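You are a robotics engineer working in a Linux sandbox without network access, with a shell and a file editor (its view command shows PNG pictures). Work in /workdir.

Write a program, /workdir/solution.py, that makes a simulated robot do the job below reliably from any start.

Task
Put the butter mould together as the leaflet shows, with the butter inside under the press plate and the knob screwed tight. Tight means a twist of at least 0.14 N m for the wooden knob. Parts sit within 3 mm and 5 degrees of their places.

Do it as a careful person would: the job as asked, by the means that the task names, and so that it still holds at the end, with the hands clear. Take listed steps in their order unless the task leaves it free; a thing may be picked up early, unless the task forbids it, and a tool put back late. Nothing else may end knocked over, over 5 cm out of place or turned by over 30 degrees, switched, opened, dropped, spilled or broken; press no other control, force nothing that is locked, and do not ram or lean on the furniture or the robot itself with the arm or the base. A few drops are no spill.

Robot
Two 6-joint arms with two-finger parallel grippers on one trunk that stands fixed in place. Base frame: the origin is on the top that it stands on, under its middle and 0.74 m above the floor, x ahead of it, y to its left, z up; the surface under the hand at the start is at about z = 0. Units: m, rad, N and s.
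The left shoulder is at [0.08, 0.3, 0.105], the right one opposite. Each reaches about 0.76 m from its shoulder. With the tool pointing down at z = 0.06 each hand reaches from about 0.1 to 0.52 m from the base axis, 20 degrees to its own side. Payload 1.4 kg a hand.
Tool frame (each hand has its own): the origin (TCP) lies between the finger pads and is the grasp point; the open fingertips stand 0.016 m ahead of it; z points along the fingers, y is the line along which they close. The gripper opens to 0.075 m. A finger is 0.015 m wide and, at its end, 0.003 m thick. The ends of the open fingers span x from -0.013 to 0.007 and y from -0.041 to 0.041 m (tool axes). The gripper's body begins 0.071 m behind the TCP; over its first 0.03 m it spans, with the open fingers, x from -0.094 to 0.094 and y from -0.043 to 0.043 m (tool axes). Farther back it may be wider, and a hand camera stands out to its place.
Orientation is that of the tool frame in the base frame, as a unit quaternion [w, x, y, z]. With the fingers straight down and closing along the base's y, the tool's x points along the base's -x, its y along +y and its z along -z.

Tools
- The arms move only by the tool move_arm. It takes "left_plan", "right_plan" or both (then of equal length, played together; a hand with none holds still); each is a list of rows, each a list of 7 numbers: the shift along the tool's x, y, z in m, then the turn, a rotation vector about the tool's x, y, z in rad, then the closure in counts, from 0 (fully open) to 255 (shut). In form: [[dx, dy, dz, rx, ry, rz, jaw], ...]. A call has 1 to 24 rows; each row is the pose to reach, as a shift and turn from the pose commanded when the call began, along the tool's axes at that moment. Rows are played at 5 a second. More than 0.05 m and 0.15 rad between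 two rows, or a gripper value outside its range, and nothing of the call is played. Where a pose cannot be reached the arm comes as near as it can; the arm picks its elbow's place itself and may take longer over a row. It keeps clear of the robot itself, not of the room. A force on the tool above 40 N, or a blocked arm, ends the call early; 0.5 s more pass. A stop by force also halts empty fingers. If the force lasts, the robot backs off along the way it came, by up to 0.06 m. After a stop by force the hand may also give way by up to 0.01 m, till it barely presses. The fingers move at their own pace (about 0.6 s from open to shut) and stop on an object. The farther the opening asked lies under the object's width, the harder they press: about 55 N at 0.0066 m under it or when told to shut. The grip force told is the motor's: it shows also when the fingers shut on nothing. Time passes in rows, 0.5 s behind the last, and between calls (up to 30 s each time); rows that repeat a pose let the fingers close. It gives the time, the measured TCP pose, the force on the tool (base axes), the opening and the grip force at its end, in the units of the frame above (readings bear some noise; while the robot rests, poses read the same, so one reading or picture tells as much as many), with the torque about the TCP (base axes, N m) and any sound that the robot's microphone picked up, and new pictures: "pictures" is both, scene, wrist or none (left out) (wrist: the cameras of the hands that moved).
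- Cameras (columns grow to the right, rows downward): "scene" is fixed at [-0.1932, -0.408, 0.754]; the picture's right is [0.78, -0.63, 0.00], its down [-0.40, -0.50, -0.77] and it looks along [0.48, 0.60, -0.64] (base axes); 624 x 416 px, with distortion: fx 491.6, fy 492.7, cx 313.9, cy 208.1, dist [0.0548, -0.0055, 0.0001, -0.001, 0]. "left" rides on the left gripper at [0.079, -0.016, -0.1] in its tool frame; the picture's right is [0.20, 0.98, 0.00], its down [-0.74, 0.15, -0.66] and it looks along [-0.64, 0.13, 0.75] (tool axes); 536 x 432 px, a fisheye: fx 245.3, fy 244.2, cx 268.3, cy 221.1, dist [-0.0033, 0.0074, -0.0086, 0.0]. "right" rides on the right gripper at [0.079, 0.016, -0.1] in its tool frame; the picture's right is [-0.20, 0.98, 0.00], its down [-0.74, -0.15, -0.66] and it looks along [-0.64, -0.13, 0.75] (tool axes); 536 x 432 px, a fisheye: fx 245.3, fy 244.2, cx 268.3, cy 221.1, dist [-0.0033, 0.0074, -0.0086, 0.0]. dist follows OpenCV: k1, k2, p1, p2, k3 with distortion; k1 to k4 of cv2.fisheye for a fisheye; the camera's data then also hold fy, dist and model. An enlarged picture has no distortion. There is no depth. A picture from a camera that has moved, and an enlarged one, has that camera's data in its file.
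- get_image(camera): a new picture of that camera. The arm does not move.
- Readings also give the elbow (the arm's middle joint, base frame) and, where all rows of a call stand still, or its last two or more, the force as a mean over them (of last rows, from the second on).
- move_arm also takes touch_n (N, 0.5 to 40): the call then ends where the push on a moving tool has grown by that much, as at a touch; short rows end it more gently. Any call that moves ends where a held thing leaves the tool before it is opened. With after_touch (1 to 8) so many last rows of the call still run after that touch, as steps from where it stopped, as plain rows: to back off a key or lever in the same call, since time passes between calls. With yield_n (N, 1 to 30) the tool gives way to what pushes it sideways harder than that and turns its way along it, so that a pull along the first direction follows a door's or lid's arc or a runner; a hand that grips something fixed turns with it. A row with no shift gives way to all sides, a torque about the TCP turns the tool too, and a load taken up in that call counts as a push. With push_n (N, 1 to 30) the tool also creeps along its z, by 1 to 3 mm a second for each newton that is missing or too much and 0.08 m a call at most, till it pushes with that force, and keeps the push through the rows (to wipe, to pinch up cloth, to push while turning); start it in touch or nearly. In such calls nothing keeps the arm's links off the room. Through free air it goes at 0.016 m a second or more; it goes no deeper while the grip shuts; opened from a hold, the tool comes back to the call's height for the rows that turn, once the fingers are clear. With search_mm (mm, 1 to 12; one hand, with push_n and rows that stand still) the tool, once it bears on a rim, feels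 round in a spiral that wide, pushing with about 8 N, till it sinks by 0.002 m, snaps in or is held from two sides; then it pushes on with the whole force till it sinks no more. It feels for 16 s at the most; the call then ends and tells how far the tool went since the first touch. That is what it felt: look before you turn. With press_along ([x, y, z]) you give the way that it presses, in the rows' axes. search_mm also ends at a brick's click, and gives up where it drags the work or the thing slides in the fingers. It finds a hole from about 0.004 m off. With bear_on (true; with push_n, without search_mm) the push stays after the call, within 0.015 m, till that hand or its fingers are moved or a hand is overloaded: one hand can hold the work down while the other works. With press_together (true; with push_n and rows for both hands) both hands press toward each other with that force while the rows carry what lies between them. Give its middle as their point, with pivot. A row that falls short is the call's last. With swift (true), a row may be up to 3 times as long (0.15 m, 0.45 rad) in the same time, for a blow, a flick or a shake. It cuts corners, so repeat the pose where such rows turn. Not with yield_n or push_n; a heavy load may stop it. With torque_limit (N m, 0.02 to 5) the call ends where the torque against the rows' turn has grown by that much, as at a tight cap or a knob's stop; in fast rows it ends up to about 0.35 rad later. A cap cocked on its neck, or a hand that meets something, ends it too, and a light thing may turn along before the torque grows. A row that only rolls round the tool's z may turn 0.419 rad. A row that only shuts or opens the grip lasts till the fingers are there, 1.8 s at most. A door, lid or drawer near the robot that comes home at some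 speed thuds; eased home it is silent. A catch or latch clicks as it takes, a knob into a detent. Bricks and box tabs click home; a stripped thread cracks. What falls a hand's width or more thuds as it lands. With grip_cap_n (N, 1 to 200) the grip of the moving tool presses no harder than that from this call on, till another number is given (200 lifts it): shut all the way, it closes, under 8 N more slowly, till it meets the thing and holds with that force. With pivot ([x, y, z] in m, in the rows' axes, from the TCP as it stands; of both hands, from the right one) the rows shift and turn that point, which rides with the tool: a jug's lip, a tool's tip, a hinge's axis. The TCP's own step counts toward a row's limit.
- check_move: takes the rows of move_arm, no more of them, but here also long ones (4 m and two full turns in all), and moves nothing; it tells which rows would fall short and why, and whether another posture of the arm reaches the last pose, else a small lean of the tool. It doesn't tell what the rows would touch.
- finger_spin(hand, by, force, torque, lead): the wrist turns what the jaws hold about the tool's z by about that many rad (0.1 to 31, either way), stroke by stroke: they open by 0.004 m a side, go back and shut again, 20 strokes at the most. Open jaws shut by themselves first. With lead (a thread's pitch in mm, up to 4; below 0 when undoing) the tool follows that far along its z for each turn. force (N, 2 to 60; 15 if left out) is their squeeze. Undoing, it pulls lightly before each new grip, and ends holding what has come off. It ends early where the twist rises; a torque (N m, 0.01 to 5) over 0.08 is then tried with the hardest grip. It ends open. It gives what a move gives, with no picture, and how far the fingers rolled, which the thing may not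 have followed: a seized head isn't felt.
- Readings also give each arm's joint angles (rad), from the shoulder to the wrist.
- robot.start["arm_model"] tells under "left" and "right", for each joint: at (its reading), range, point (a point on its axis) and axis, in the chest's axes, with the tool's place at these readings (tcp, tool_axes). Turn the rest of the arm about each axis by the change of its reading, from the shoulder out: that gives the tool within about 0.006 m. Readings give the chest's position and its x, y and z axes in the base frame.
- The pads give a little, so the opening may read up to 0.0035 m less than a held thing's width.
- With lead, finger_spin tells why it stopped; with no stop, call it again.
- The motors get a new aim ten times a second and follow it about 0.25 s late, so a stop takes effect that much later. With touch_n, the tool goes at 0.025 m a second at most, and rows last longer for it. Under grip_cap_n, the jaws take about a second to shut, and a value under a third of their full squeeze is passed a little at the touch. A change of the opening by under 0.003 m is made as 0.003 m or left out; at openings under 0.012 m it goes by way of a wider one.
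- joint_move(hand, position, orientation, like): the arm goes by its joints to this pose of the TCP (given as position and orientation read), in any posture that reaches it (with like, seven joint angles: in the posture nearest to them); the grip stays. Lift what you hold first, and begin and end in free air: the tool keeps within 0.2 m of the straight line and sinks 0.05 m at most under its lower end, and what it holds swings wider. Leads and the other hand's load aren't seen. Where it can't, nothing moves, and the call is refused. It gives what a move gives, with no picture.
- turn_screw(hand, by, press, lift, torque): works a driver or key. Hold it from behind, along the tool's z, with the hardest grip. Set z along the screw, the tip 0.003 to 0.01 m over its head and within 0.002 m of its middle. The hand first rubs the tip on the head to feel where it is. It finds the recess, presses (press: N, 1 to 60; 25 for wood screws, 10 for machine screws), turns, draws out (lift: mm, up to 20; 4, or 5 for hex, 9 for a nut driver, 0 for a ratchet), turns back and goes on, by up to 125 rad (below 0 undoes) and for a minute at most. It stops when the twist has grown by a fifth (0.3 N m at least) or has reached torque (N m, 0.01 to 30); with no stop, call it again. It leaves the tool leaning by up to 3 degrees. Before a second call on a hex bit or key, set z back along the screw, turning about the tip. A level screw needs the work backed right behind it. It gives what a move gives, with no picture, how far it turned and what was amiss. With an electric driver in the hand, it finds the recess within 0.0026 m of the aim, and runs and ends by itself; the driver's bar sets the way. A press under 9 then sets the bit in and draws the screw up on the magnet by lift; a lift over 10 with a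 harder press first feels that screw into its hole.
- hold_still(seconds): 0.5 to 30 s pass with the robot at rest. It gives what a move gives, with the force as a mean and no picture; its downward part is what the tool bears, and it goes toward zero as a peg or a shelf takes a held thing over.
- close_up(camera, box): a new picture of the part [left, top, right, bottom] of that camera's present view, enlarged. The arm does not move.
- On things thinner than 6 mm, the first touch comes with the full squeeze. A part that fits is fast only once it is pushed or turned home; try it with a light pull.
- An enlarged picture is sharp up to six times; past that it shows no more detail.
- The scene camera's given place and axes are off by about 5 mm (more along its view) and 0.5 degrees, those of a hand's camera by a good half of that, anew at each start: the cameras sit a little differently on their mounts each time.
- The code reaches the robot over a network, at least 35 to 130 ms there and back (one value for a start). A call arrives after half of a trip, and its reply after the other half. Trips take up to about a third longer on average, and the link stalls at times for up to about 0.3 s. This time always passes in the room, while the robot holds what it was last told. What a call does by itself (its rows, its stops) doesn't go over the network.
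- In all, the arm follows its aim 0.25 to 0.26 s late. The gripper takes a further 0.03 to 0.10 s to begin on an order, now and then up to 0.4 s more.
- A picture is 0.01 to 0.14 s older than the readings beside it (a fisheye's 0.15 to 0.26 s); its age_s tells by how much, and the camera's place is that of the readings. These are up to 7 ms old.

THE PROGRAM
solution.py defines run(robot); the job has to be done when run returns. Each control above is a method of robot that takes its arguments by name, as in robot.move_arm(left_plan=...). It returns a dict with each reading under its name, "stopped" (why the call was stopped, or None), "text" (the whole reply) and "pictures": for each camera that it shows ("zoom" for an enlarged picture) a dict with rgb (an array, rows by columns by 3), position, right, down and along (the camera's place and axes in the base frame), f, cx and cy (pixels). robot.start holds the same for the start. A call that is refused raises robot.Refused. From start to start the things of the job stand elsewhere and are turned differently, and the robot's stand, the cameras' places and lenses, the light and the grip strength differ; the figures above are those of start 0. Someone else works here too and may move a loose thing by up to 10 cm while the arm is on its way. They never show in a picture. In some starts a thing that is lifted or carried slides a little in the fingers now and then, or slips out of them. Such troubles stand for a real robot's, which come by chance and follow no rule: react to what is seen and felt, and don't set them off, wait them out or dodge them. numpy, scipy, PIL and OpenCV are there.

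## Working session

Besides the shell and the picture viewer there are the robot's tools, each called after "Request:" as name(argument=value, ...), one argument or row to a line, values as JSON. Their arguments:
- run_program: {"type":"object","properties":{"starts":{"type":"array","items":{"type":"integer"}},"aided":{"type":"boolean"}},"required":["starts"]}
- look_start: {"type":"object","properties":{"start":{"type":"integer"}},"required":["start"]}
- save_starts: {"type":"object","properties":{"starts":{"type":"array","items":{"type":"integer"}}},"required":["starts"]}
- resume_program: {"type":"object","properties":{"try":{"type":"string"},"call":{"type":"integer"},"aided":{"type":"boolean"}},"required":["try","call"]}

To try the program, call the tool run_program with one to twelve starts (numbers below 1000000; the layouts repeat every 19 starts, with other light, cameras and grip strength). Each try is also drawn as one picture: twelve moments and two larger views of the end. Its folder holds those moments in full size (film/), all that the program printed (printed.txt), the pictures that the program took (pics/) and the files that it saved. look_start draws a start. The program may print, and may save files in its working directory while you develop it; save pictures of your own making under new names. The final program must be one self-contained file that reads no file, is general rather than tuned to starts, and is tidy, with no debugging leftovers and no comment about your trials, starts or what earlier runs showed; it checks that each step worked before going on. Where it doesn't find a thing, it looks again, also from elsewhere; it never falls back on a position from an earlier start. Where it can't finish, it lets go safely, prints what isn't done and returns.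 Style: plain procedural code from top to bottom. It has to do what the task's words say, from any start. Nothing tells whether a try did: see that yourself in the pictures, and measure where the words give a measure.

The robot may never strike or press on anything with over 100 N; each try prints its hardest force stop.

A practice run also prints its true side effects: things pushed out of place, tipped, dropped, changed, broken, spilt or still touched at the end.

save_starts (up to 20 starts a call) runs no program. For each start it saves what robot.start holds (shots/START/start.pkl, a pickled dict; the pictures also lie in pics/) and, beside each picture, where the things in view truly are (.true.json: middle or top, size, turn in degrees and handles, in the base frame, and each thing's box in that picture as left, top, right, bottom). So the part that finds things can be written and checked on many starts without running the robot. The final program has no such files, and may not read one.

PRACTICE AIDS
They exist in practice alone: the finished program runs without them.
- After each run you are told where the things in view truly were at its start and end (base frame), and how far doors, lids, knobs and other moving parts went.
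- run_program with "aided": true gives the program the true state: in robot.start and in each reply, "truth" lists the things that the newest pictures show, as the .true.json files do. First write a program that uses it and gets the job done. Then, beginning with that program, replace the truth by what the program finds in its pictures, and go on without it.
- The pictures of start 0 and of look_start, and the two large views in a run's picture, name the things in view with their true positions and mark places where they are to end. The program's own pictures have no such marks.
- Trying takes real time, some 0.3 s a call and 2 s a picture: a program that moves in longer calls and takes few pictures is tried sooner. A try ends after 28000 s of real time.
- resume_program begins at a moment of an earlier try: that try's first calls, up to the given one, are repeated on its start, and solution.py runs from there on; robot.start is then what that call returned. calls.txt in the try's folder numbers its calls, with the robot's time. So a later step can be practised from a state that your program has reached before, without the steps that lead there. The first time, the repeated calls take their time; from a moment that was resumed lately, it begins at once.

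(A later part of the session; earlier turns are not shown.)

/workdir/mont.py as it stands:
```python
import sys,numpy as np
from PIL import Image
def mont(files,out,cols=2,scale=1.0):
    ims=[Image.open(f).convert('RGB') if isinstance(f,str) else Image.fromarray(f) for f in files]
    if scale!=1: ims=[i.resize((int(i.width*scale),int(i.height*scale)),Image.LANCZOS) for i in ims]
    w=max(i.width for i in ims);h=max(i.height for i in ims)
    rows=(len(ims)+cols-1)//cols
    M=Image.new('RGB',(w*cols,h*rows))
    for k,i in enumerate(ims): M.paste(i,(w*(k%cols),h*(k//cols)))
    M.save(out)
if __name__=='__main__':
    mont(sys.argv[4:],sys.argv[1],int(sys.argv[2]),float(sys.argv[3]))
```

```bash
cd /workdir; printf "def run(robot):\n    robot.get_image(camera='scene')\n" > solution.py; sed -n 236,268p runs/096_start122/calls.txt | tr '\n' ';'; echo; sed -n 232,282p runs/096_start127/calls.txt | tr '\n' ';'; python3 mont.py pics/m122.png 3 0.7 runs/099_start122/film/11* runs/102_start127/film/11* runs/096_start122/film/0[89]* runs/096_start127/film/0[89]*; ls runs/096_start122/film runs/096_start127/film
```

```text
236 430.0 s move_arm;237 430.1 s get_image;238 430.1 s close_up;239 430.2 s close_up;240 435.4 s move_arm;241 435.5 s get_image;242 435.6 s close_up;243 435.6 s close_up;244 440.4 s move_arm;245 440.5 s get_image;246 440.6 s close_up;247 440.6 s close_up;248 446.1 s move_arm;249 446.2 s get_image;250 446.2 s close_up;251 446.3 s close_up;252 448.3 s move_arm;253 450.5 s move_arm;254 450.6 s get_image;255 450.6 s close_up;256 450.7 s close_up;257 457.1 s move_arm;258 459.8 s move_arm;259 459.9 s get_image;260 459.9 s close_up;261 462.5 s move_arm;262 462.6 s get_image;263 462.6 s close_up;264 464.0 s move_arm;265 465.6 s move_arm;266 467.4 s move_arm;267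 472.9 s move_arm;268 475.2 s move_arm;
232 436.6 s close_up;233 441.4 s move_arm;234 441.5 s get_image;235 441.7 s close_up;236 441.8 s close_up;237 447.5 s move_arm;238 447.7 s get_image;239 447.8 s close_up;240 447.9 s close_up;241 450.3 s move_arm;242 450.4 s get_image;243 450.5 s close_up;244 450.7 s close_up;245 452.8 s move_arm;246 452.9 s get_image;247 453.1 s close_up;248 453.2 s close_up;249 455.7 s move_arm;250 455.8 s get_image;251 455.9 s close_up;252 456.1 s close_up;253 458.2 s move_arm;254 458.3 s get_image;255 458.5 s close_up;256 458.6 s close_up;257 461.1 s move_arm;258 463.4 s move_arm;259 463.5 s get_image;260 463.7 s close_up;261 463.8 s close_up;262 470.0 s move_arm;263 472.8 s move_arm;264 472.9 s get_image;265 473.1 s close_up;266 475.5 s move_arm;267 475.6 s get_image;268 475.8 s close_up;269 477.8 s move_arm;270 479.7 s move_arm;271 485.1 s move_arm;272 488.2 s move_arm;273 488.3 s get_image;274 488.4 s close_up;275 488.6 s close_up;276 493.2 s move_arm;277 493.3 s get_image;278 493.5 s close_up;279 493.6 s close_up;280 500.3 s move_arm;281 505.8 s move_arm;282 508.7 s move_arm;runs/096_start122/film:
00_0s.png
01_31s.png
02_60s.png
03_117s.png
04_155s.png
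05_204s.png
06_247s.png
07_309s.png
08_389s.png
09_492s.png
10_615s.png
11_751s.png

runs/096_start127/film:
00_0s.png
01_27s.png
02_53s.png
03_118s.png
04_157s.png
05_202s.png
06_254s.png
07_320s.png
08_398s.png
09_528s.png
10_666s.png
11_791s.png
```

View /workdir/pics/m122.png

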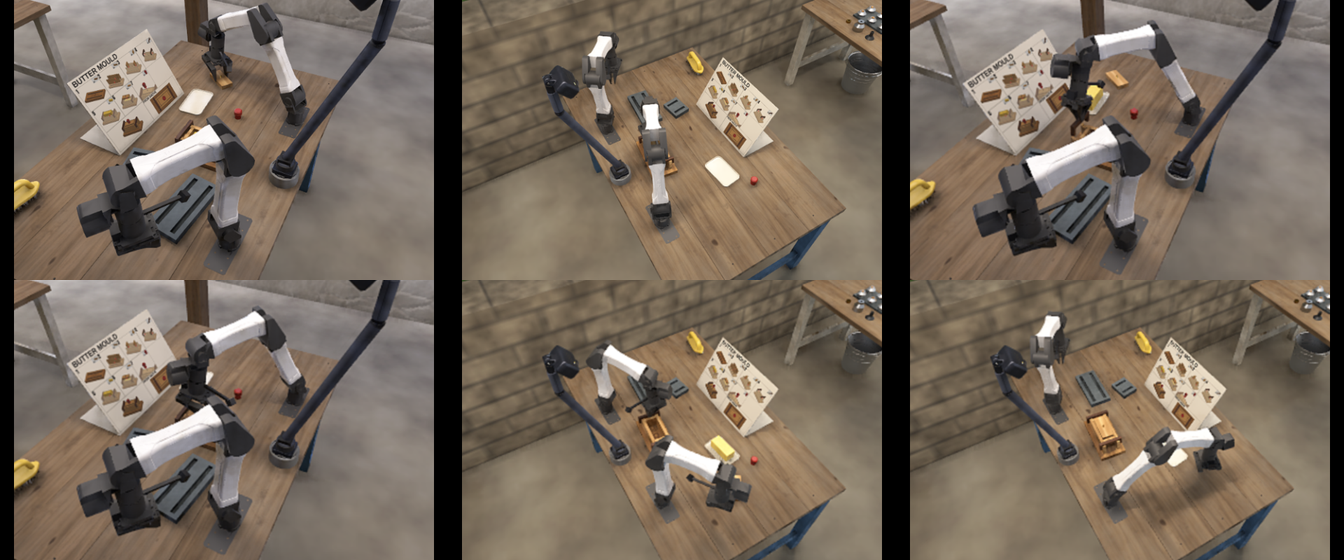

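Request:
resume_program(
  try="096_start122",
  call=254,
  aided=true,
)

```text
start 122: the program ran to its end; ended at 451 s after 1 calls; force stops 0; side effects: none; picture: runs/103_start122/film.png
truly, at the start (base frame, m): mould base middle [0.287, 0.02, 0.011], turned -179.0 degrees; mould side middle [0.205, 0.26, 0.045], turned 84.0 degrees; mould end middle [0.468, 0.196, 0.04], turned -79.0 degrees; mould clamp middle [0.326, -0.144, 0.02], turned 9.0 degrees; mould side middle [0.265, 0.253, 0.045], turned 84.0 degrees; mould end middle [0.48, 0.137, 0.04], turned -79.0 degrees; mould clamp middle [0.2, -0.349, 0.02], turned 141.0 degrees; butter block middle [0.469, -0.229, 0.029], turned -85.0 degrees; press plate middle [0.445, -0.411, 0.016], turned -34.0 degrees; wooden knob middle [0.272, -0.218, 0.019], turned 131.0 degrees; butter dish middle [0.469, -0.229, 0.005], turned -85.0 degrees; end holder middle [0.474, 0.167, 0.012], turned -79.0 degrees; side holder middle [0.235, 0.257, 0.012], turned -96.0 degrees; leaflet middle [0.65, -0.05, 0.133], turned -92.0 degrees; scrubbing brush middle [0.71, 0.473, 0.042], turned -96.0 degrees
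truly, at the end (base frame, m): mould base middle [0.287, 0.019, 0.011], turned -179.0 degrees; mould side middle [0.288, -0.015, 0.047], turned 1.0 degrees; mould end middle [0.353, 0.021, 0.052], turned -179.0 degrees; mould clamp middle [0.201, 0.017, 0.072], turned 1.0 degrees; mould side middle [0.286, 0.054, 0.047], turned -179.0 degrees; mould end middle [0.221, 0.018, 0.052], turned -179.0 degrees; mould clamp middle [0.373, 0.021, 0.072], turned -179.0 degrees; butter block middle [0.287, 0.02, 0.047], turned -179.0 degrees; press plate middle [0.445, -0.411, 0.016], turned -34.0 degrees; wooden knob middle [0.272, -0.218, 0.019], turned 131.0 degrees; side holder middle [0.235, 0.257, 0.012], turned -96.0 degrees; end holder middle [0.474, 0.168, 0.012], turned -79.0 degrees; butter dish middle [0.469, -0.229, 0.005], turned -85.0 degrees; leaflet middle [0.65, -0.05, 0.133], turned -92.0 degrees
```

Request:
resume_program(
  try="096_start127",
  call=259,
  aided=true,
)

```text
start 127: the program ran to its end; ended at 464 s after 1 calls; force stops 0; side effects: none; picture: runs/104_start127/film.png
truly, at the start (base frame, m): mould base middle [0.197, 0.01, 0.011], turned -96.0 degrees; mould side middle [0.264, 0.329, 0.045], turned 86.0 degrees; mould end middle [0.439, 0.272, 0.04], turned -81.0 degrees; mould clamp middle [0.245, -0.244, 0.02], turned 116.0 degrees; mould side middle [0.324, 0.325, 0.045], turned 86.0 degrees; mould end middle [0.449, 0.213, 0.04], turned -81.0 degrees; mould clamp middle [0.394, 0.006, 0.02], turned 78.0 degrees; butter block middle [0.432, -0.218, 0.029], turned -83.0 degrees; press plate middle [0.369, -0.408, 0.016], turned -125.0 degrees; wooden knob middle [0.523, -0.343, 0.019], turned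 69.0 degrees; end holder middle [0.444, 0.243, 0.012], turned -81.0 degrees; butter dish middle [0.432, -0.218, 0.005], turned -83.0 degrees; side holder middle [0.294, 0.327, 0.012], turned -94.0 degrees; scrubbing brush middle [0.71, 0.473, 0.042], turned -96.0 degrees; leaflet middle [0.659, 0.009, 0.133], turned -88.0 degrees
truly, at the end (base frame, m): mould base middle [0.197, 0.01, 0.011], turned -96.0 degrees; mould side middle [0.231, 0.006, 0.047], turned 84.0 degrees; mould end middle [0.189, -0.056, 0.052], turned -96.0 degrees; mould clamp middle [0.187, -0.075, 0.072], turned 84.0 degrees; mould side middle [0.162, 0.013, 0.047], turned -96.0 degrees; mould end middle [0.204, 0.075, 0.052], turned -96.0 degrees; mould clamp middle [0.206, 0.095, 0.072], turned 83.0 degrees; butter block middle [0.196, 0.01, 0.047], turned -96.0 degrees; press plate middle [0.369, -0.408, 0.016], turned -125.0 degrees; wooden knob middle [0.523, -0.343, 0.019], turned 69.0 degrees; side holder middle [0.294, 0.327, 0.012], turned -94.0 degrees; butter dish middle [0.432, -0.218, 0.005], turned -83.0 degrees; end holder middle [0.444, 0.243, 0.012], turned -81.0 degrees
```

```bash
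cd /workdir; cp final_v3.py solution.py; sed -n 1,420p solution.py
```

```text
"""Puts the butter mould together: sides, ends, clamps, butter, press plate, knob.

Every part has an edge model that is fitted to the hand cameras' pictures.  A first
look round finds the parts and calibrates both arms.  Each part is then picked up,
lined up with its place by sight, felt home, and checked before the next one.
Poses are 4 x 4 matrices in the base frame, in metres; shapes are given in millimetres.
"""
import itertools
from types import SimpleNamespace

import cv2
import numpy as np
from scipy.linalg import eigh
from scipy.optimize import least_squares
from scipy.spatial import ConvexHull
from scipy.spatial.transform import Rotation

MM = 1e-3
DEG = np.pi / 180
HANDS = ('left', 'right')
RANDOM = np.random.default_rng(0)


class Trouble(Exception):
    """A step did not work out; the text says why."""


# ---------------------------------------------------------------- poses

def pose(rotation=np.eye(3), position=(0, 0, 0)):
    T = np.eye(4)
    T[:3, :3] = rotation
    T[:3, 3] = position
    return T


def shift(x=0.0, y=0.0, z=0.0):
    return pose(position=(x, y, z))


def turn(axis, angle):
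    """Rotation(s) about the x, y or z axis (0, 1, 2)."""
    T = np.tile(np.eye(4), np.shape(angle) + (1, 1))
    i, j = (axis + 1) % 3, (axis + 2) % 3
    T[..., i, i] = T[..., j, j] = np.cos(angle)
    T[..., j, i] = np.sin(angle)
    T[..., i, j] = -np.sin(angle)
    return T


def flat(x, y, z, yaw):
    """Upright pose(s) at a place, turned by yaw."""
    x, y, z, yaw = np.broadcast_arrays(x, y, z, yaw)
    T = turn(2, yaw)
    T[..., :3, 3] = np.stack([x, y, z], -1)
    return T


def inv(T):
    return np.linalg.inv(T)


def moved(T, points):
    return points @ np.swapaxes(T[..., :3, :3], -1, -2) + (T[:3, 3] if T.ndim == 2 else T[..., None, :3, 3])


def from_step(step):
    """Pose from a shift and a rotation vector."""
    return pose(Rotation.from_rotvec(step[3:]).as_matrix(), step[:3])


def to_step(T):
    return np.r_[T[:3, 3], Rotation.from_matrix(T[:3, :3]).as_rotvec()]


def about(point, T):
    """The motion T carried out about a point instead of the origin."""
    return shift(*point) @ T @ shift(*-np.asarray(point))


def unit(v):
    return v / (np.linalg.norm(v, axis=-1, keepdims=True) + 1e-12)


def yaw_of(T):
    return np.arctan2(T[1, 0] - T[0, 1], T[0, 0] + T[1, 1])


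def spread(mm, degrees):
    """Sizes for the three shifts and the three turns of a step."""
    return np.r_[np.broadcast_to(mm, 3) * MM, np.broadcast_to(degrees, 3) * DEG]


QUARTER_TURNS = np.array([pose(R) for R in Rotation.create_group('O').as_matrix().round()])


# ---------------------------------------------------------------- shapes
# A shape holds samples of its edges (point, direction, the normals of the two faces
# that meet there, length, colour, the radius it is rounded to) and the convex pieces that it is made of.

# Mean and spread of each material: log brightness, log red/green, log green/blue,
# all taken against the table top's own.
COLOURS = {
    'table': ((-0.1, 0.0, 0.0), (0.4, 0.03, 0.04)),
    'wood': ((0.0, 0.1, 0.2), (0.45, 0.05, 0.065)),
    'walnut': ((-0.7, 0.15, 0.04), (0.45, 0.08, 0.1)),
    'red': ((-0.65, 0.78, -0.03), (0.5, 0.22, 0.12)),
    'yellow': ((0.3, -0.02, 0.47), (0.35, 0.05, 0.13)),
    'slate': ((-0.5, -0.22, -0.23), (0.4, 0.045, 0.05)),
    'white': ((0.45, -0.11, -0.09), (0.3, 0.04, 0.06)),
    'black': ((-1.5, -0.18, -0.22), (0.4, 0.07, 0.09)),
}
COLOUR = {name: i for i, name in enumerate(COLOURS)}
EDGE_KEYS = ('point', 'along', 'face1', 'face2', 'length', 'smooth', 'colour', 'radius')


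def make_shape(edges, pieces):
    shape = {key: np.array(values) for key, values in zip(EDGE_KEYS, zip(*edges))}
    shape['pieces'] = pieces
    return with_planes(shape)


def with_planes(shape):
    planes = [np.unique(ConvexHull(piece).equations.round(7), axis=0) for piece in shape['pieces']]
    shape['planes'] = np.vstack(planes)
    shape['first'] = np.cumsum([0] + [len(p) for p in planes[:-1]])
    shape['corners'] = np.vstack(shape['pieces'])
    shape['middle'] = (shape['corners'].min(0) + shape['corners'].max(0)) / 2
    return shape


def box_corners(box):
    return np.array(list(itertools.product(*np.reshape(box, (3, 2))))) * MM


def mirrored(x0, x1, y0, y1, z0, z1):
    """A box with its mirror images in x and y."""
    return list({(*sorted((a * x0, a * x1)), *sorted((b * y0, b * y1)), z0, z1)
                 for a in (1, -1) for b in (1, -1)})


def joined_boxes(boxes, colour, radius=0.8):
    """The shape that some boxes (x0, x1, y0, y1, z0, z1) make together, with its outer edges rounded."""
    spans = np.reshape(boxes, (-1, 3, 2)).astype(float)
    grid = [np.unique(spans[:, axis]) for axis in range(3)]
    cells = np.stack(np.meshgrid(*[(g[1:] + g[:-1]) / 2 for g in grid], indexing='ij'), -1)[..., None, :]
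    full = np.pad(((cells > spans[..., 0]) & (cells < spans[..., 1])).all(-1).any(-1), 1)
    edges = []
    for a in range(3):
        b, c = (a + 1) % 3, (a + 2) % 3
        for j, k in itertools.product(range(len(grid[b])), range(len(grid[c]))):
            round_line = full.transpose(a, b, c)[1:-1, j:j + 2, k:k + 2].reshape(-1, 4)
            i = 0
            for solid, stretch in itertools.groupby(map(tuple, round_line)):
                n = len(list(stretch))
                low, high = grid[a][i] + 0.7, grid[a][i + n] - 0.7
                i += n
                if sum(solid) in (1, 3):
                    out = np.array(solid, float) @ [[1, 1], [1, -1], [-1, 1], [-1, -1]]
                    count = max(1, round((high - low) / 1.5))
                    for s in low + (np.arange(count) + 0.5) * (high - low) / count:
                        point = np.roll([s, grid[b][j], grid[c][k]], a) * MM
                        edges.append((point, np.eye(3)[a], np.eye(3)[b] * out[0], np.eye(3)[c] * out[1],
                                      (high - low) / count * MM, False, COLOUR[colour],
                                      radius * MM * (sum(solid) == 1)))
    return make_shape(edges, [box_corners(box) for box in boxes])


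def turned(profile, rims, colour):
    """A shape of revolution about z from its (radius, height) profile; rims lists its sharp corners."""
    profile = np.array([(0, profile[0][1]), *profile, (0, profile[-1][1])]) * MM
    slopes = unit(np.diff(profile, axis=0))
    normals = [np.array([dz, 0, -dr]) for dr, dz in slopes]
    step = 6 * DEG
    edges = []
    for i in rims:
        radius, z = profile[i + 1]
        for R in turn(2, np.arange(60) * step)[:, :3, :3]:
            edges.append((R @ [radius, 0, z], R[:, 1], R @ normals[i], R @ normals[i + 1],
                          radius * step, False, COLOUR[colour], 0))
    pieces = []
    half = turn(2, step / 2)[:3, :3]
    for i in range(1, len(profile) - 2):
        length = np.linalg.norm(profile[i + 1] - profile[i])
        count = max(1, round(length / (2 * MM)))
        for R in turn(2, np.arange(60) * step)[:, :3, :3]:
            for s in (np.arange(count) + 0.5) / count:
                radius, z = profile[i] + s * (profile[i + 1] - profile[i])
                edges.append((R @ [radius, 0, z], R @ [slopes[i, 0], 0, slopes[i, 1]], R @ half @ normals[i],
                              R @ half.T @ normals[i], length / count, True, COLOUR[colour], 0))
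        pieces.append(np.array([R @ [radius, 0, z] for radius, z in profile[i:i + 2]
                                for R in turn(2, np.arange(12) * 30 * DEG)[:, :3, :3]]))
    return make_shape(edges, pieces)


def combined(members):
    """One rigid shape from (shape, pose) pairs."""
    shape = {key: np.concatenate([s[key] for s, _ in members]) for key in EDGE_KEYS[4:]}
    shape['point'] = np.vstack([moved(T, s['point']) for s, T in members])
    for key in ('along', 'face1', 'face2'):
        shape[key] = np.vstack([s[key] @ T[:3, :3].T for s, T in members])
    shape['pieces'] = [moved(T, piece) for s, T in members for piece in s['pieces']]
    return with_planes(shape)


def slotted_board(x, y, z, floor, slot_x, slot_y0, slot_y1, colour):
    """A board with two slots along x."""
    return joined_boxes([(-x, x, -y, y, 0, floor), (-x, x, -slot_y0, slot_y0, 0, z)]
                        + mirrored(-x, x, slot_y1, y, 0, z) + mirrored(slot_x, x, -y, y, 0, z), colour)


# Each part's origin is the middle of its foot; x runs along it, the fingers close along y.
# A side has its grooves on the +y face.
SHAPES = {
    'base': slotted_board(120, 62, 22, 12, 100.4, 27.6, 42.4, 'wood'),
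    'side holder': slotted_board(115, 55, 24, 10, 101, 22.1, 37.9, 'slate'),
    'end holder': slotted_board(45, 55, 24, 10, 33.6, 22.8, 37.2, 'slate'),
    'side': joined_boxes([(-100, 100, -7, 2, 0, 64), (-77.6, 77.6, -7, 2, 0, 70), (-59.6, 59.6, -7, 7, 0, 70)]
                         + mirrored(72.6, 100, -7, 7, 0, 64) + mirrored(72.6, 77.6, -7, 7, 0, 70)
                         + mirrored(93.2, 100, -7, 7, 0, 70), 'wood'),
    'end': joined_boxes([(-32.5, 32.5, -6, 6, 0, 60)], 'wood'),
    'clamp': joined_boxes([(-55, 55, -7, 7, 25, 40)] + mirrored(43, 55, -7, 7, 0, 40), 'walnut'),
    'butter': joined_boxes([(-56.3, 56.3, -24.2, 24.2, 0.8, 49.2)], 'yellow', 3),
    'plate': combined([(joined_boxes([(-59, 59, -27, 27, 0, 20)], 'wood', 0.5), np.eye(4)),
                       (turned([(4, 20), (4, 32)], (0, 1), 'yellow'), np.eye(4))]),
    'knob': turned([(13, 0), (12.5, 6), (9, 14), (16, 20), (16, 33), (12, 38)], (0, 3, 4, 5), 'red'),
    'dish': joined_boxes([(-80, 80, -50, 50, 0, 4)], 'white'),
}
AT_GROOVE = abs(abs(SHAPES['side']['point'][:, 0]) - 0.0661) < 0.0067
SHAPES['grooves'] = SHAPES['side'] | {key: SHAPES['side'][key][AT_GROOVE] for key in EDGE_KEYS}
IN_HOLDER = (shift(0, -0.03, 0.01), shift(0, 0.03, 0.01))
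for board in ('side', 'end'):
    SHAPES[board + 's'] = combined([(SHAPES[board + ' holder'], np.eye(4))] + [(SHAPES[board], T) for T in IN_HOLDER])


def hand_shape(width):
    """The fingers and the gripper's body in the tool frame, for an opening."""
    finger = np.array([(x, y, z) for xs, ys, z in (((-7, 6), (0, 3), 16), ((-15, 7), (0, 5.5), -4),
                                                   ((-62, 9), (0, 23), -54), ((-75, 9), (0, 24), -70))
                       for x in xs for y in ys]) * MM + (0, width / 2, 0)
    return with_planes({'pieces': [finger, finger * (1, -1, 1), box_corners((-85, 9, -48, 48, -100, -64))]})


def hidden_by(shape, points, eye):
    """Which points (in the shape's frame) the shape hides from the eye."""
    normals, offsets = shape['planes'][:, :3], shape['planes'][:, 3]
    height = points @ normals.T + offsets
    rate = (eye @ normals.T + offsets) - height
    rate[np.abs(rate) < 1e-12] = 1e-12
    t = -height / rate
    enter = np.maximum.reduceat(np.where(rate < 0, t, 0), shape['first'], axis=1)
    leave = np.minimum.reduceat(np.where(rate > 0, t, 1), shape['first'], axis=1)
    return (np.maximum(enter, 0) < np.minimum(leave, 1)).any(1)


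def gap_to(shape, points):
    """Roughly how far each point (in the shape's frame) lies outside the shape."""
    height = points @ shape['planes'][:, :3].T + shape['planes'][:, 3]
    return np.maximum.reduceat(height, shape['first'], axis=-1).min(-1)


# ---------------------------------------------------------------- pictures
# A view holds the pictures taken from one place (the whole one first, then enlarged
# ones), the camera's pose, and the shapes with poses that may hide things from it.

def camera_pose(picture):
    u, _, vt = np.linalg.svd(np.c_[picture['right'], picture['down'], picture['along']])
    return pose(u @ vt, picture['position'])


def project(picture, points):
    """Pixels of points given in the camera's frame."""
    x, y, z = points[..., 0], points[..., 1], points[..., 2]
    if picture.get('model') == 'fisheye':
        radius = np.hypot(x, y) + 1e-12
        angle = np.arctan2(radius, z)
        scale = angle * np.polyval([*picture['dist'][::-1], 1], angle ** 2) / radius
        x, y = x * scale, y * scale
    else:
        x, y = x / np.maximum(z, 1e-3), y / np.maximum(z, 1e-3)
        if picture.get('model'):
            k1, k2, p1, p2, k3 = picture['dist']
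            r2 = np.minimum(x * x + y * y, 2)
            scale = 1 + r2 * (k1 + r2 * (k2 + r2 * k3))
            x, y = (x * scale + 2 * p1 * x * y + p2 * (r2 + 2 * x * x),
                    y * scale + 2 * p2 * x * y + p1 * (r2 + 2 * y * y))
    return np.stack([picture['f'] * x + picture['cx'], picture.get('fy', picture['f']) * y + picture['cy']], -1)


def in_picture(picture, pixels, margin=3):
    rows, columns = picture['rgb'].shape[:2]
    u, v = pixels[..., 0], pixels[..., 1]
    inside = (u > margin) & (v > margin) & (u < columns - 1 - margin) & (v < rows - 1 - margin)
    if picture.get('model') == 'fisheye':
        inside &= np.hypot(u - picture['cx'], v - picture['cy']) < columns / 2 - 6 - margin
    return inside


def sample(image, pixels):
    pixels = pixels.astype(np.float32)
    return cv2.remap(image, pixels[..., 0], pixels[..., 1], cv2.INTER_LINEAR, borderMode=cv2.BORDER_REPLICATE)


def tints(picture):
    """Log brightness and the two log colour ratios of each pixel."""
    light = np.log(cv2.GaussianBlur(picture['rgb'].astype(np.float32), (0, 0), 0.8) + 4)
    return np.dstack([light.mean(2), light[..., 0] - light[..., 1], light[..., 1] - light[..., 2]])


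def table_tint(views):
    """The commonest warm tint on the work top, as these views of one camera show it."""
    spots = np.stack(np.meshgrid(np.arange(0.08, 0.58, 0.01), np.arange(-0.55, 0.7, 0.01), [0]), -1).reshape(-1, 3)
    seen = []
    for view in views:
        picture = view['pictures'][0]
        pixels = project(picture, moved(inv(view['camera']), spots))
        seen.append(sample(tints(picture), pixels[None, in_picture(picture, pixels)])[0])
    seen = np.vstack(seen)
    seen = seen[(seen[:, 1] > 0.04) & (seen[:, 0] > 3.3)]
    bins = np.arange(0, 0.6, 0.01)
    counts = cv2.GaussianBlur(np.histogram2d(seen[:, 1], seen[:, 2], [bins, bins])[0], (0, 0), 2)
    mode = bins[list(np.unravel_index(counts.argmax(), counts.shape))] + 0.005
    return np.median(seen[(np.abs(seen[:, 1:] - mode) < 0.04).all(1)], 0)


def materials(view, picture):
    """For each pixel, how likely each of the materials is."""
    if 'materials' not in picture:
        tint = tints(picture) - np.float32(view['arm'].table)
        odds = np.array([(1 + cv2.transform(((tint - mean) / width) ** 2, np.ones((1, 3))) / 8) ** np.float32(-5.5)
                         / width.prod() for mean, width in np.float32(list(COLOURS.values()))])
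        picture['materials'] = np.float16(odds / (odds.sum(0) + np.float32(1e-3)))
    return picture['materials']


def material_at(maps, colour, pixels):
    u = np.clip(pixels[..., 0] + 0.5, 0, maps.shape[2] - 1).astype(int)
    v = np.clip(pixels[..., 1] + 0.5, 0, maps.shape[1] - 1).astype(int)
    return np.float32(maps[colour, v, u])


def unhidden(view, points, others):
    """Which points (in the base frame) neither the hand nor the other things hide."""
    free = np.ones(len(points), bool)
    for shape, T in list(others) + view['screens']:
        back = inv(T)
        free[free] = ~hidden_by(shape, moved(back, points[free]), moved(back, view['camera'][:3, 3]))
    return free


# ---------------------------------------------------------------- fitting shapes to pictures

def edge_marks(view, pictures, shape, T, others, reach):
    """Looks across each visible edge of the shape, in the sharpest picture that shows it.

    Gives, for each sample, how a small step of the shape moves it across its edge (in
    pixels), and the offsets and strengths of the picture's edges within reach pixels.
    """
    in_camera = inv(view['camera']) @ T
    to_eye = inv(in_camera)[:3, 3] - shape['point']
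    facing1, facing2 = (to_eye * shape['face1']).sum(1), (to_eye * shape['face2']).sum(1)
    front1, front2 = facing1 > 0, facing2 > 0
    index = np.nonzero(np.where(shape['smooth'], front1 != front2, front1 | front2))[0]
    bulge = unit(shape['face1'] * abs(facing2)[:, None] + shape['face2'] * abs(facing1)[:, None])
    rounded = shape['point'] + shape['radius'][:, None] * (bulge - shape['face1'] - shape['face2'])
    points = moved(in_camera, rounded[index])
    ahead = points + 1e-4 * shape['along'][index] @ in_camera[:3, :3].T
    best, scale = np.full(len(index), -1), np.zeros(len(index))
    for k, picture in enumerate(pictures):
        pixels = project(picture, points)
        stretch = np.linalg.norm(project(picture, ahead) - pixels, axis=1) / 1e-4
        better = in_picture(picture, pixels) & (points[:, 2] > 0.01) & (stretch > scale)
        best[better], scale[better] = k, stretch[better]
    travel = np.cumsum(scale * shape['length'][index])
    spacing = max(4.0, travel[-1] / 900)
    used = (best >= 0) & (np.diff(travel // spacing, prepend=0) > 0)
    outward = shape['face1'][index] + shape['face2'][index]
    used[used] = unhidden(view, moved(T, shape['point'][index] + 1e-4 * outward)[used], [(shape, T), *others])
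    marks = []
    for k, picture in enumerate(pictures):
        mine = used & (best == k)
        if not mine.any():
            continue
        i = index[mine]
        pixels = project(picture, points[mine])
        slope = np.stack([project(picture, points[mine] + 1e-5 * axis) - pixels
                          for axis in in_camera[:3, :3].T], -1) / 1e-5
        tangent = unit(np.einsum('nij,nj->ni', slope, shape['along'][i]))
        normal = np.c_[-tangent[:, 1], tangent[:, 0]]
        normal *= np.where(np.einsum('ni,nij,nj->n', normal, slope, outward[mine]) < 0, -1, 1)[:, None]
        across = np.einsum('ni,nij->nj', normal, slope)
        offsets = np.arange(-reach - 4, reach + 4.1, 0.5)
        line = pixels[:, None] + offsets[:, None] * normal[:, None]
        if 'light' not in picture:
            picture['light'] = np.log(cv2.GaussianBlur(picture['rgb'].astype(np.float32), (0, 0), 0.6) + 12)
        light = sum(sample(picture['light'], line + s * tangent[:, None]) for s in (-2.2, -0.7, 0.7, 2.2)) / 4
        change = np.linalg.norm(light[:, 9:-7] - light[:, 7:-9], axis=-1)
        before, middle, after = change[:, :-2], change[:, 1:-1], change[:, 2:]
        floor = 0.035 ** 2 + (4 * np.percentile(change, 25)) ** 2
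        own = material_at(materials(view, picture), shape['colour'][i][:, None], line)
        sums = np.cumsum(own, axis=1)
        inside, outside = (sums[:, 7:-11] - sums[:, 1:-17]) / 6, (sums[:, 16:-2] - sums[:, 10:-8]) / 6
        outline = (front1 != front2)[i][:, None]
        strength = middle ** 2 / (middle ** 2 + floor) * (middle >= before) * (middle > after)
        weight = strength * np.where(outline, 0.15 + 0.35 * inside + 0.5 * inside * (1 - outside), 0.15 + 0.35 * inside)
        place = offsets[9:-9] + 0.25 * (before - after) / np.minimum(before - 2 * middle + after, -1e-9)
        top = np.argsort(-weight, axis=1)[:, :5]
        marks.append((np.c_[across, np.cross(shape['point'][i], across)],
                      *(np.take_along_axis(a, top, 1) for a in (place, weight, strength * (0.3 + 0.7 * inside)))))
    return [np.vstack(part) for part in zip(*marks)]


def converge(marks, steps, prior, origin, blurs):
    """Draws each of some steps toward the nearest edges; gives the steps, their scores and information."""
    across, place, weight, _ = marks
    for blur in blurs:
        miss = place - (steps @ across.T)[..., None]
        match = weight * np.exp(-0.5 * (miss / blur) ** 2)
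        share = match / (match.sum(-1, keepdims=True) + 0.12)
        noise = 2 * max(blur, 0.8) ** 2
```

```bash
cd /workdir; cmp solution.py final_v3.py && sed -n '420,/the parts and their places/p' solution.py; cat src/e_move.py | grep -v '#dbg$'
```

```text
        noise = 2 * max(blur, 0.8) ** 2
        information = (across.T * share.sum(-1)[:, None]) @ across / noise
        pull = (share * miss).sum(-1) @ across / noise + (origin - steps) @ prior
        steps = steps + np.linalg.solve(information + prior, pull[..., None])[..., 0]
    scores = match.max(-1).sum(-1) - 0.5 * ((steps - origin) @ prior * (steps - origin)).sum(-1)
    return steps, scores, information


def fit(view, shape, guess, doubt, others=(), widely=True):
    """Fits a shape's pose to a view.

    doubt is how far the guess may be off: three shifts and three turns along the shape's
    own axes.  Gives the pose, the share of its edges that the pictures bear out, the
    number of edge samples, the information that they give, and the ways that they face.
    """
    prior = np.diag(doubt ** -2)
    T = guess
    whole, every = view['pictures'][:1], view['pictures']
    rounds = [(whole, 18, 2.5), (whole, 7, 1.2)] * widely + [(whole, 3, 0)]
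    rounds += [(every, 12, 2), (every, 5, 0)] * (len(every) > 1) + [(every, 5, 0)]
    for pictures, reach, blur in rounds:
        marks = edge_marks(view, pictures, shape, T, others, reach)
        if not marks or len(marks[0]) < 15:
            return {'pose': guess, 'match': 0.0, 'count': 0, 'ways': np.zeros((2, 3, 3))}
        across, place, weight, strength = marks
        origin = to_step(inv(T) @ guess)
        steps = np.zeros((1, 6))
        if blur:
            width = np.linalg.cholesky(inv(prior + across.T @ across / len(across) / (0.45 * reach) ** 2))
            steps = np.r_[steps, RANDOM.normal(size=(700, 6)) @ width.T * RANDOM.uniform(0.2, 1, (700, 1))]
            miss = np.float32(place[::2]) - np.float32(steps @ across[::2].T)[..., None]
            scores = (np.float32(weight[::2]) / (1 + (miss / np.float32(blur)) ** 2)).max(-1).sum(-1)
            steps = steps[np.r_[0, np.argsort(-scores)[:15]]]
        blurs = [b for b in (3, 2.5, 2, 1.6) if b <= 1.4 * blur] + [1.4, 1.2, 1, 0.9, 0.8, 0.8]
        steps, scores, information = converge(marks, steps, prior, origin, blurs)
        best = scores.argmax()
        T = T @ from_step(steps[best])
    miss = place - (across @ steps[best])[:, None]
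    match = (strength * np.exp(-0.5 * (miss / 1.2) ** 2)).max(1)
    ways = unit(across[:, :3])
    return {'pose': T, 'match': match.mean(), 'count': len(across), 'information': information[best],
            'ways': np.array([ways.T * match @ ways, ways.T @ ways])}


def weakest(*fits):
    """The match that some fits have in the direction in which their edges bear the shape out least."""
    borne, asked = sum(found['ways'] for found in fits)
    return eigh(borne, asked + 0.5 * np.eye(3), eigvals_only=True)[0]


def evidence(found):
    """How many more of a fit's edge samples are borne out than chance would bear out."""
    return (found['match'] - 0.25) * found['count']


def outline_maps(view, others):
    """Blurred materials of the view's whole picture, and where the hand and the other things leave it clear."""
    picture = view['pictures'][0]
    clear = in_picture(picture, np.stack(np.indices(picture['rgb'].shape[:2])[::-1], -1)).astype(np.uint8)
    for shape, T in view['screens'] + list(others):
        for piece in shape['pieces']:
            points = moved(inv(view['camera']) @ T, piece[::len(piece) // 17 + 1])
            shares = np.linspace(0, 1, 5)[:, None, None, None]
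            mixed = (points[:, None] + shares * (points - points[:, None])).reshape(-1, 3)
            pixels = project(picture, mixed[mixed[:, 2] > 0])
            if len(pixels):
                cv2.fillConvexPoly(clear, cv2.convexHull(np.clip(pixels, -2000, 2000).astype(np.int32)), 0)
    blurred = [cv2.GaussianBlur(np.float32(material), (0, 0), 1.2) for material in materials(view, picture)]
    return np.array(blurred + [clear], np.float16)


def outline_scores(views, shape, poses, depth):
    """How well the shape's colour fills its outline, and ends there, at each of the poses."""
    sharp = np.nonzero(~shape['smooth'])[0]
    travel = np.cumsum(shape['length'][sharp])
    i = sharp[np.searchsorted(travel, (np.arange(130) + 0.5) / 130 * travel[-1])]
    point, along, face1, face2, colour = (shape[key][i] for key in ('point', 'along', 'face1', 'face2', 'colour'))
    gained, seen, most = np.zeros((3, len(poses)))
    for view, maps in views:
        picture = view['pictures'][0]
        in_camera = inv(view['camera']) @ poses
        to_eye = inv(in_camera)[:, None, :3, 3] - point
        h, s = np.nonzero(((to_eye * face1).sum(-1) > 0) != ((to_eye * face2).sum(-1) > 0))
        out = np.cross(along[s], unit(to_eye[h, s]))
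        length = np.linalg.norm(out, axis=1)
        out = unit(out) * np.sign((out * (face1 + face2)[s]).sum(1))[:, None] * depth
        pair = project(picture, moved(in_camera[h], point[s, None] + out[:, None] * [[-1], [1]]))
        near = np.minimum(1, picture['f'] / 900 / np.linalg.norm(to_eye[h, s], axis=1)) ** 2
        clear = length * material_at(maps, -1, pair).min(1)
        inside, outside = material_at(maps, colour[s, None], pair).T
        paper = material_at(maps, COLOUR['white'], pair[:, 1]) * (colour[s] != COLOUR['yellow'])
        whole = np.bincount(h, length, len(poses)) + 1e-9
        gained += np.bincount(h, near * clear * (inside * (1 - paper) - outside), len(poses)) / whole
        seen += np.bincount(h, near * clear, len(poses)) / whole
        most = np.maximum(most, np.bincount(h, near, len(poses)) / (np.bincount(h, minlength=len(poses)) + 1e-9))
    return gained / np.maximum(seen, 0.6 * most + 1e-3)


def filled(views, shape, points):
    """How much of the shape's colour the views show at each set of points."""
    total, weight = np.zeros((2, len(points)))
    for view, maps in views:
        pixels = project(view['pictures'][0], moved(inv(view['camera']), points))
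        clear = material_at(maps, -1, pixels)
        total += (sum(material_at(maps, colour, pixels) for colour in np.unique(shape['colour'])) * clear).sum(1)
        weight += clear.sum(1)
    return total / np.maximum(weight, 0.5 * points.shape[1])


def find(views, shape, rests, area, others, count, jitter):
    """The likeliest poses, with scores, of a shape that lies in about one of the poses rests, shifted on the table.

    area is (x0, x1, y0, y1); jitter is how far the pose may lie from those tried.
    """
    views = [(view, outline_maps(view, others)) for view in views]
    spots = np.stack(np.meshgrid(np.arange(*area[:2], 0.007), np.arange(*area[2:], 0.007), [0]), -1).reshape(-1, 3)
    top = np.median(moved(rests, shape['corners'])[..., 2].max(1))
    spots = spots[filled(views, shape, spots[:, None] + np.linspace(0.1, 0.9, 5)[:, None] * (0, 0, top)) > 0.08]
    if not len(spots):
        return []
    middles = np.array([piece.mean(0) for piece in shape['pieces']])
    probes = shape['point'][::len(shape['point']) // 14 + 1]
    probes = moved(rests, 0.75 * probes + 0.25 * middles[np.linalg.norm(probes[:, None] - middles, axis=-1).argmin(1)])
    pairs = RANDOM.permutation(len(spots) * len(rests))[:200000]
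    fills = np.concatenate([filled(views, shape, spots[some // len(rests), None] + probes[some % len(rests)])
                            for some in np.array_split(pairs, len(pairs) // 10000 + 1)])
    where, how = np.divmod(pairs[np.argsort(-fills)[:1000 + 250 * count]], len(rests))
    poses = flat(*spots[where].T, 0) @ rests[how]
    scores = outline_scores(views, shape, poses, 0.006)
    found = []
    while len(found) < count and scores.max() > 0.1:
        T = poses[scores.argmax()]
        near = np.linalg.norm((poses - T)[:, :3] @ np.r_[shape['middle'], 1], axis=1) < 0.03
        scores[near & (poses[:, 2, :3] @ T[2, :3] > 0.9)] = 0
        for size in (1, 1, 0.7, 0.5, 0.3, 0.2):
            steps = RANDOM.normal(size=(40, 6)) * size * jitter
            tried = np.array([T] + [about(moved(T, shape['middle']), from_step(step)) @ T for step in steps])
            score = outline_scores(views, shape, tried, 0.003 + 0.002 * size)
            T = tried[score.argmax()]
        found.append((score.max(), T))
    return sorted(found, key=lambda pair: -pair[0])


# ---------------------------------------------------------------- arms
# An arm's joints truly stand at their readings plus fixed offsets, plus what shifts the tool by a
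# fixed step, and its camera sits a little off its given mount.  Hand poses are true poses, not readings.

JOINTS = [0, 1, 3, 4, 5, 6]
AXES = (2, 1, 1, 1, 0, 2)
SQUARE = np.array([0, 0, 1, 1, 1, 0]) * np.pi / 2
DOWN = turn(1, np.pi)
OPEN = 0.075


def read_pose(reply, hand):
    w, x, y, z = reply[hand + '_orientation']
    return pose(Rotation.from_quat([x, y, z, w]).as_matrix(), reply[hand + '_position'])


def make_arm(start, hand):
    """An arm's geometry at the joint angles SQUARE, where the tool points down, and its state."""
    model = start['arm_model'][hand]
    axes, points, at, limits = (np.array(model[key])[JOINTS] for key in ('axis', 'point', 'at', 'range'))
    points += start['chest position']
    T = np.eye(4)
    for k in range(6):
        swing = about(points[k], from_step(np.r_[0, 0, 0, unit(axes[k]) * (SQUARE[k] - at[k])]))
        axes[k], points[k] = T[:3, :3] @ axes[k], moved(T, points[k])
        T = T @ swing
    points[:, 1] = points[0, 1]
    points[4:] = points[5, 0], points[0, 1], points[4, 2]
    tool = read_pose(start, hand)
    given_mount = inv(tool) @ camera_pose(start['pictures'][hand])
    return SimpleNamespace(hand=hand, side=np.sign(points[0, 1]), points=points, limits=limits, tool=T @ tool,
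                           signs=np.sign(axes[range(6), AXES]), given_mount=given_mount, mount=given_mount,
                           offsets=np.zeros(6), shift=np.zeros(3), joints=at, width=start[hand + '_width'],
                           force=0.0, aim=tool, opening=OPEN, holds=None, grip=None, halted=False,
                           barred=np.empty((0, 6)))


def forward(arm, joints):
    """Tool pose(s) at joint angles."""
    T = np.eye(4)
    for k in range(6):
        T = T @ about(arm.points[k], turn(AXES[k], arm.signs[k] * (joints[..., k] - SQUARE[k])))
    return T @ arm.tool


def backward(arm, T):
    """Joint angles for tool pose(s), elbow up; NaN where out of reach."""
    M = T @ inv(arm.tool)
    wrist = M[..., :3, :3] @ arm.points[5] + M[..., :3, 3] - arm.points[0]
    swing = np.arctan2(wrist[..., 1], wrist[..., 0])
    R = turn(2, -swing) @ M
    pitch = np.arctan2(R[..., 0, 2], R[..., 2, 2])
    tip, roll = np.arcsin(-np.clip(R[..., 1, 2], -1, 1)), np.arctan2(R[..., 1, 0], R[..., 1, 1])
    foot, upper, fore, link = np.diff(arm.points[:5, 2] + 1j * arm.points[:5, 0])
    span = wrist[..., 2] + 1j * np.hypot(wrist[..., 0], wrist[..., 1]) - foot - link * np.exp(1j * pitch)
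    cosine = (abs(span) ** 2 - abs(upper) ** 2 - abs(fore) ** 2) / (2 * abs(upper * fore))
    elbow = np.arccos(np.where(abs(cosine) < 1, cosine, np.nan)) - np.angle(fore / upper)
    shoulder = np.angle(span * np.conj(upper + fore * np.exp(1j * elbow)))
    return np.stack([swing, shoulder, elbow, pitch - shoulder - elbow, tip, roll], -1) * arm.signs + SQUARE


def true_joints(arm, joints):
    """The angles at which the joints stand at their readings."""
    nudged = backward(arm, shift(*arm.shift / 100) @ forward(arm, joints))
    return joints + arm.offsets + 100 * (nudged - joints)


def hand_at(arm, joints):
    """True hand pose(s) at joint readings."""
    return forward(arm, true_joints(arm, joints))


def joints_at(arm, T, rounds=8):
    """Joint readings at true hand pose(s)."""
    joints = rough = backward(arm, shift(*-arm.shift) @ T) - arm.offsets
    for _ in range(rounds):
        miss = np.nan_to_num(backward(arm, T) - true_joints(arm, joints))
        joints = np.clip(joints + miss, rough - 0.05, rough + 0.05)
    return joints


def hand_pose(arm):
    return hand_at(arm, arm.joints)


def slack(arm, T):
    """How far (rad) the joints stay from their limits, a straight elbow and barred postures, at hand pose(s)."""
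    joints = np.array([backward(arm, T), joints_at(arm, T, 0)])
    room = np.minimum(joints - arm.limits[:, 0], arm.limits[:, 1] - joints).min(-1)
    apart = abs(joints[..., None, :] - arm.barred).max(-1).min(-1, initial=1) - 0.08
    return np.nan_to_num(np.min([room, joints[..., 2] - 0.55, apart], (0, 1)), nan=-1.0)


# Balls round the hand camera, the gripper's body and the wrist, in the tool frame.
BALLS = np.array([(0.082, 0, -0.096), (-0.031, 0, -0.053), (-0.044, 0, -0.166)])


def crowding(arm, T):
    """How far the hand comes into the room that the robot keeps round this arm's foot, the mast and the other arm."""
    balls = moved(T, BALLS)
    own = (0.12, 0.16, 0) - np.linalg.norm(balls - arm.points[0], axis=-1)
    mast = (0.15, 0.22, 0.185) - np.hypot(balls[..., 0] + 0.118, np.maximum(balls[..., 1] * arm.side, 0))
    other = (0.1, 0.155, 0.165) - np.linalg.norm(balls[..., :2] - arm.points[0, :2] * (1, -1), axis=-1)
    return np.max([own, mast, other], (0, -1), initial=0)


# ---------------------------------------------------------------- the parts and their places


# ---------------------------------------------------------------- moving and looking

FRICTION = 0.22 * DEG  # by about this much a moving joint trails its command


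def note(world, reply):
    """Takes over the readings of a reply, and notices a part that has slipped out."""
    for arm in world.arms:
        arm.joints = backward(arm, read_pose(reply, arm.hand))
        arm.width, arm.force = reply[arm.hand + '_width'], reply[arm.hand + '_finger_force']
    for arm in world.arms:
        part = arm.holds
        if part:
            part.pose = hand_pose(arm) @ arm.grip
        if part and (arm.width < arm.grasp.width - 0.008 or arm.force < 1.2):
            arm.holds, arm.opening, part.lost = None, OPEN, True
            raise Trouble(f'the {part.kind} slipped out of the fingers')


def plan_of(arm, aims):
    """The rows that take an arm through tool poses, as the readings have them."""
    jaw = round(255 * (1 - arm.opening / OPEN))
    return {arm.hand + '_plan': [[*map(float, to_step(T)), jaw] for T in inv(arm.aim) @ aims]}


def play(world, arm, aims, **options):
    """Plays rows of tool poses, as the readings have them; arm.aim keeps the one that was last commanded."""
    for _ in range(len(aims) // 24 + 4):
        chunk = aims[:24]
        reply = world.robot.move_arm(**plan_of(arm, chunk), **options)
        stopped = reply['stopped'] or ''
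        gone, shortfall = (np.linalg.norm((read_pose(reply, arm.hand) - T)[:3, 3])
                           for T in (forward(arm, arm.joints), chunk[-1]))
        if not stopped and 'would meet' in reply['text'] and shortfall > 0.006:
            arm.halted, stopped = True, 'the arm would meet the robot'
            if gone > 0.003 or shortfall < 0.03:
                arm.barred = np.vstack([arm.barred, backward(arm, chunk[-1])])
        arm.aim = read_pose(reply, arm.hand) if stopped else chunk[-1]
        note(world, reply)
        if 'left the tool' in stopped:
            # Soft butter that gives between the fingers passes for lost; note has checked that it is there.
            aims = aims[np.linalg.norm(chunk - arm.aim, axis=(1, 2)).argmin():]
        elif stopped and 'torque_limit' not in options:
            break
        elif stopped or len(aims) <= 24:
            return reply
        else:
            aims = aims[24:]
    raise Trouble('a move was stopped: ' + stopped)


def readings_at(arm, poses):
    """The joint readings at hand poses."""
    joints = joints_at(arm, np.reshape(poses, (-1, 4, 4)))
    allowed = np.clip(joints, *arm.limits.T)
    if not (abs(joints - allowed) < 0.08).all():
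        raise Trouble('the way is out of reach')
    return allowed


def paced(arm, joints, stride):
    """Rows that follow a path of joint readings, at most stride and 0.14 rad apart."""
    rows, aims = [arm.aim], forward(arm, joints)
    while len(aims):
        ahead = np.array([to_step(T) for T in inv(rows[-1]) @ aims])
        sizes = np.maximum(np.linalg.norm(ahead[:, :3], axis=1) / stride, np.linalg.norm(ahead[:, 3:], axis=1) / 0.14)
        within = np.argmax(np.r_[sizes, 2] > 1)
        rows.append(aims[within - 1] if within else rows[-1] @ from_step(ahead[0] / np.ceil(sizes[0])))
        aims = aims[within:]
    return np.array(rows[1:] + rows[-1:])


def follow(world, arm, poses, stride=0.035):
    """Moves the hand to a pose in free air, or along a path."""
    play(world, arm, paced(arm, readings_at(arm, poses), stride))


def settle(world, arm, poses, stride=0.035):
    """As follow, but a fading shake frees the joints of their friction, so that their sag can be taken out."""
    joints = readings_at(arm, poses)
    shake = np.outer(np.linspace(0.8, 0, 11) * (-1) ** np.arange(11) * DEG, (1, 1, -1, 1, 1, 1))
    reply = play(world, arm, np.vstack([paced(arm, joints, stride), forward(arm, joints[-1] + shake)]))
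    arm.aim = read_pose(reply, arm.hand)


def feel(world, arm, poses):
    """Plays hand poses that lie close together, one a row, with each joint's command ahead by its friction."""
    joints = readings_at(arm, poses)
    lead = FRICTION * np.tanh(np.diff(joints, axis=0, prepend=[arm.joints]) / (0.1 * DEG))
    play(world, arm, np.vstack([paced(arm, joints[:1] + lead[:1], 0.01)[:-1], forward(arm, joints + lead)]))


def set_fingers(world, arm, opening, **options):
    arm.opening = opening
    return play(world, arm, np.array([arm.aim] * 2), **options)


def sag(arm):
    """By about how much the arm gives under its load."""
    return 0.024 if arm.holds and arm.holds.kind == 'butter' else 0.0


def way_to(arm, T):
    """Poses that bring the hand, with its load, to T by way of the carrying height."""
    points = hand_points(max(arm.width, arm.opening))
    if arm.holds:
        points = np.vstack([points, moved(arm.grip, arm.holds.shape['corners'])])
    return route(arm, hand_pose(arm), T, points, CARRY + sag(arm))


def rest(world, arm):
    """Takes an arm out of the way."""
    T = station(arm, *REST)
    if np.linalg.norm((hand_pose(arm) - T)[:3, 3]) > 0.03:
        follow(world, arm, way_to(arm, T))


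def partner(world, arm):
    return next(other for other in world.arms if other is not arm)


def look(world, arm):
    """A view from the hand's camera."""
    picture = world.robot.get_image(camera=arm.hand)['pictures'][arm.hand]
    arm.joints = backward(arm, camera_pose(picture) @ inv(arm.given_mount))
    other = partner(world, arm)
    return posed({'pictures': [picture], 'arm': arm, 'joints': arm.joints,
                  'screens': [(hand_shape(arm.width), None), (whole_hand(other.width), hand_pose(other))]})


def posed(view):
    """Sets a view's camera and hand where the arm's present calibration puts them."""
    hand = hand_at(view['arm'], view['joints'])
    view['camera'] = hand @ view['arm'].mount
    view['screens'][0] = view['screens'][0][0], hand
    return view


def enlarge(world, view, points, least=130):
    """Adds to the view an enlarged picture of what lies round some points."""
    whole = view['pictures'][0]
    pixels = project(whole, moved(inv(view['camera']), np.reshape(points, (-1, 3))))
    pixels = pixels[in_picture(whole, pixels)]
    if len(pixels):
        middle = (pixels.min(0) + pixels.max(0)) / 2
        half = np.clip(np.ptp(pixels, axis=0).max() + 12, least, 300) / 2
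        corner = np.clip(middle - half, 0, np.array(whole['rgb'].shape[1::-1]) - 2 * half)
        box = [int(v) for v in (*corner, *(corner + 2 * half))]
        view['pictures'].append(world.robot.close_up(camera=view['arm'].hand, box=box)['pictures']['zoom'])


def close_view(world, arm, thing):
    view = look(world, arm)
    enlarge(world, view, moved(thing.pose, thing.shape['point']))
    return view
```

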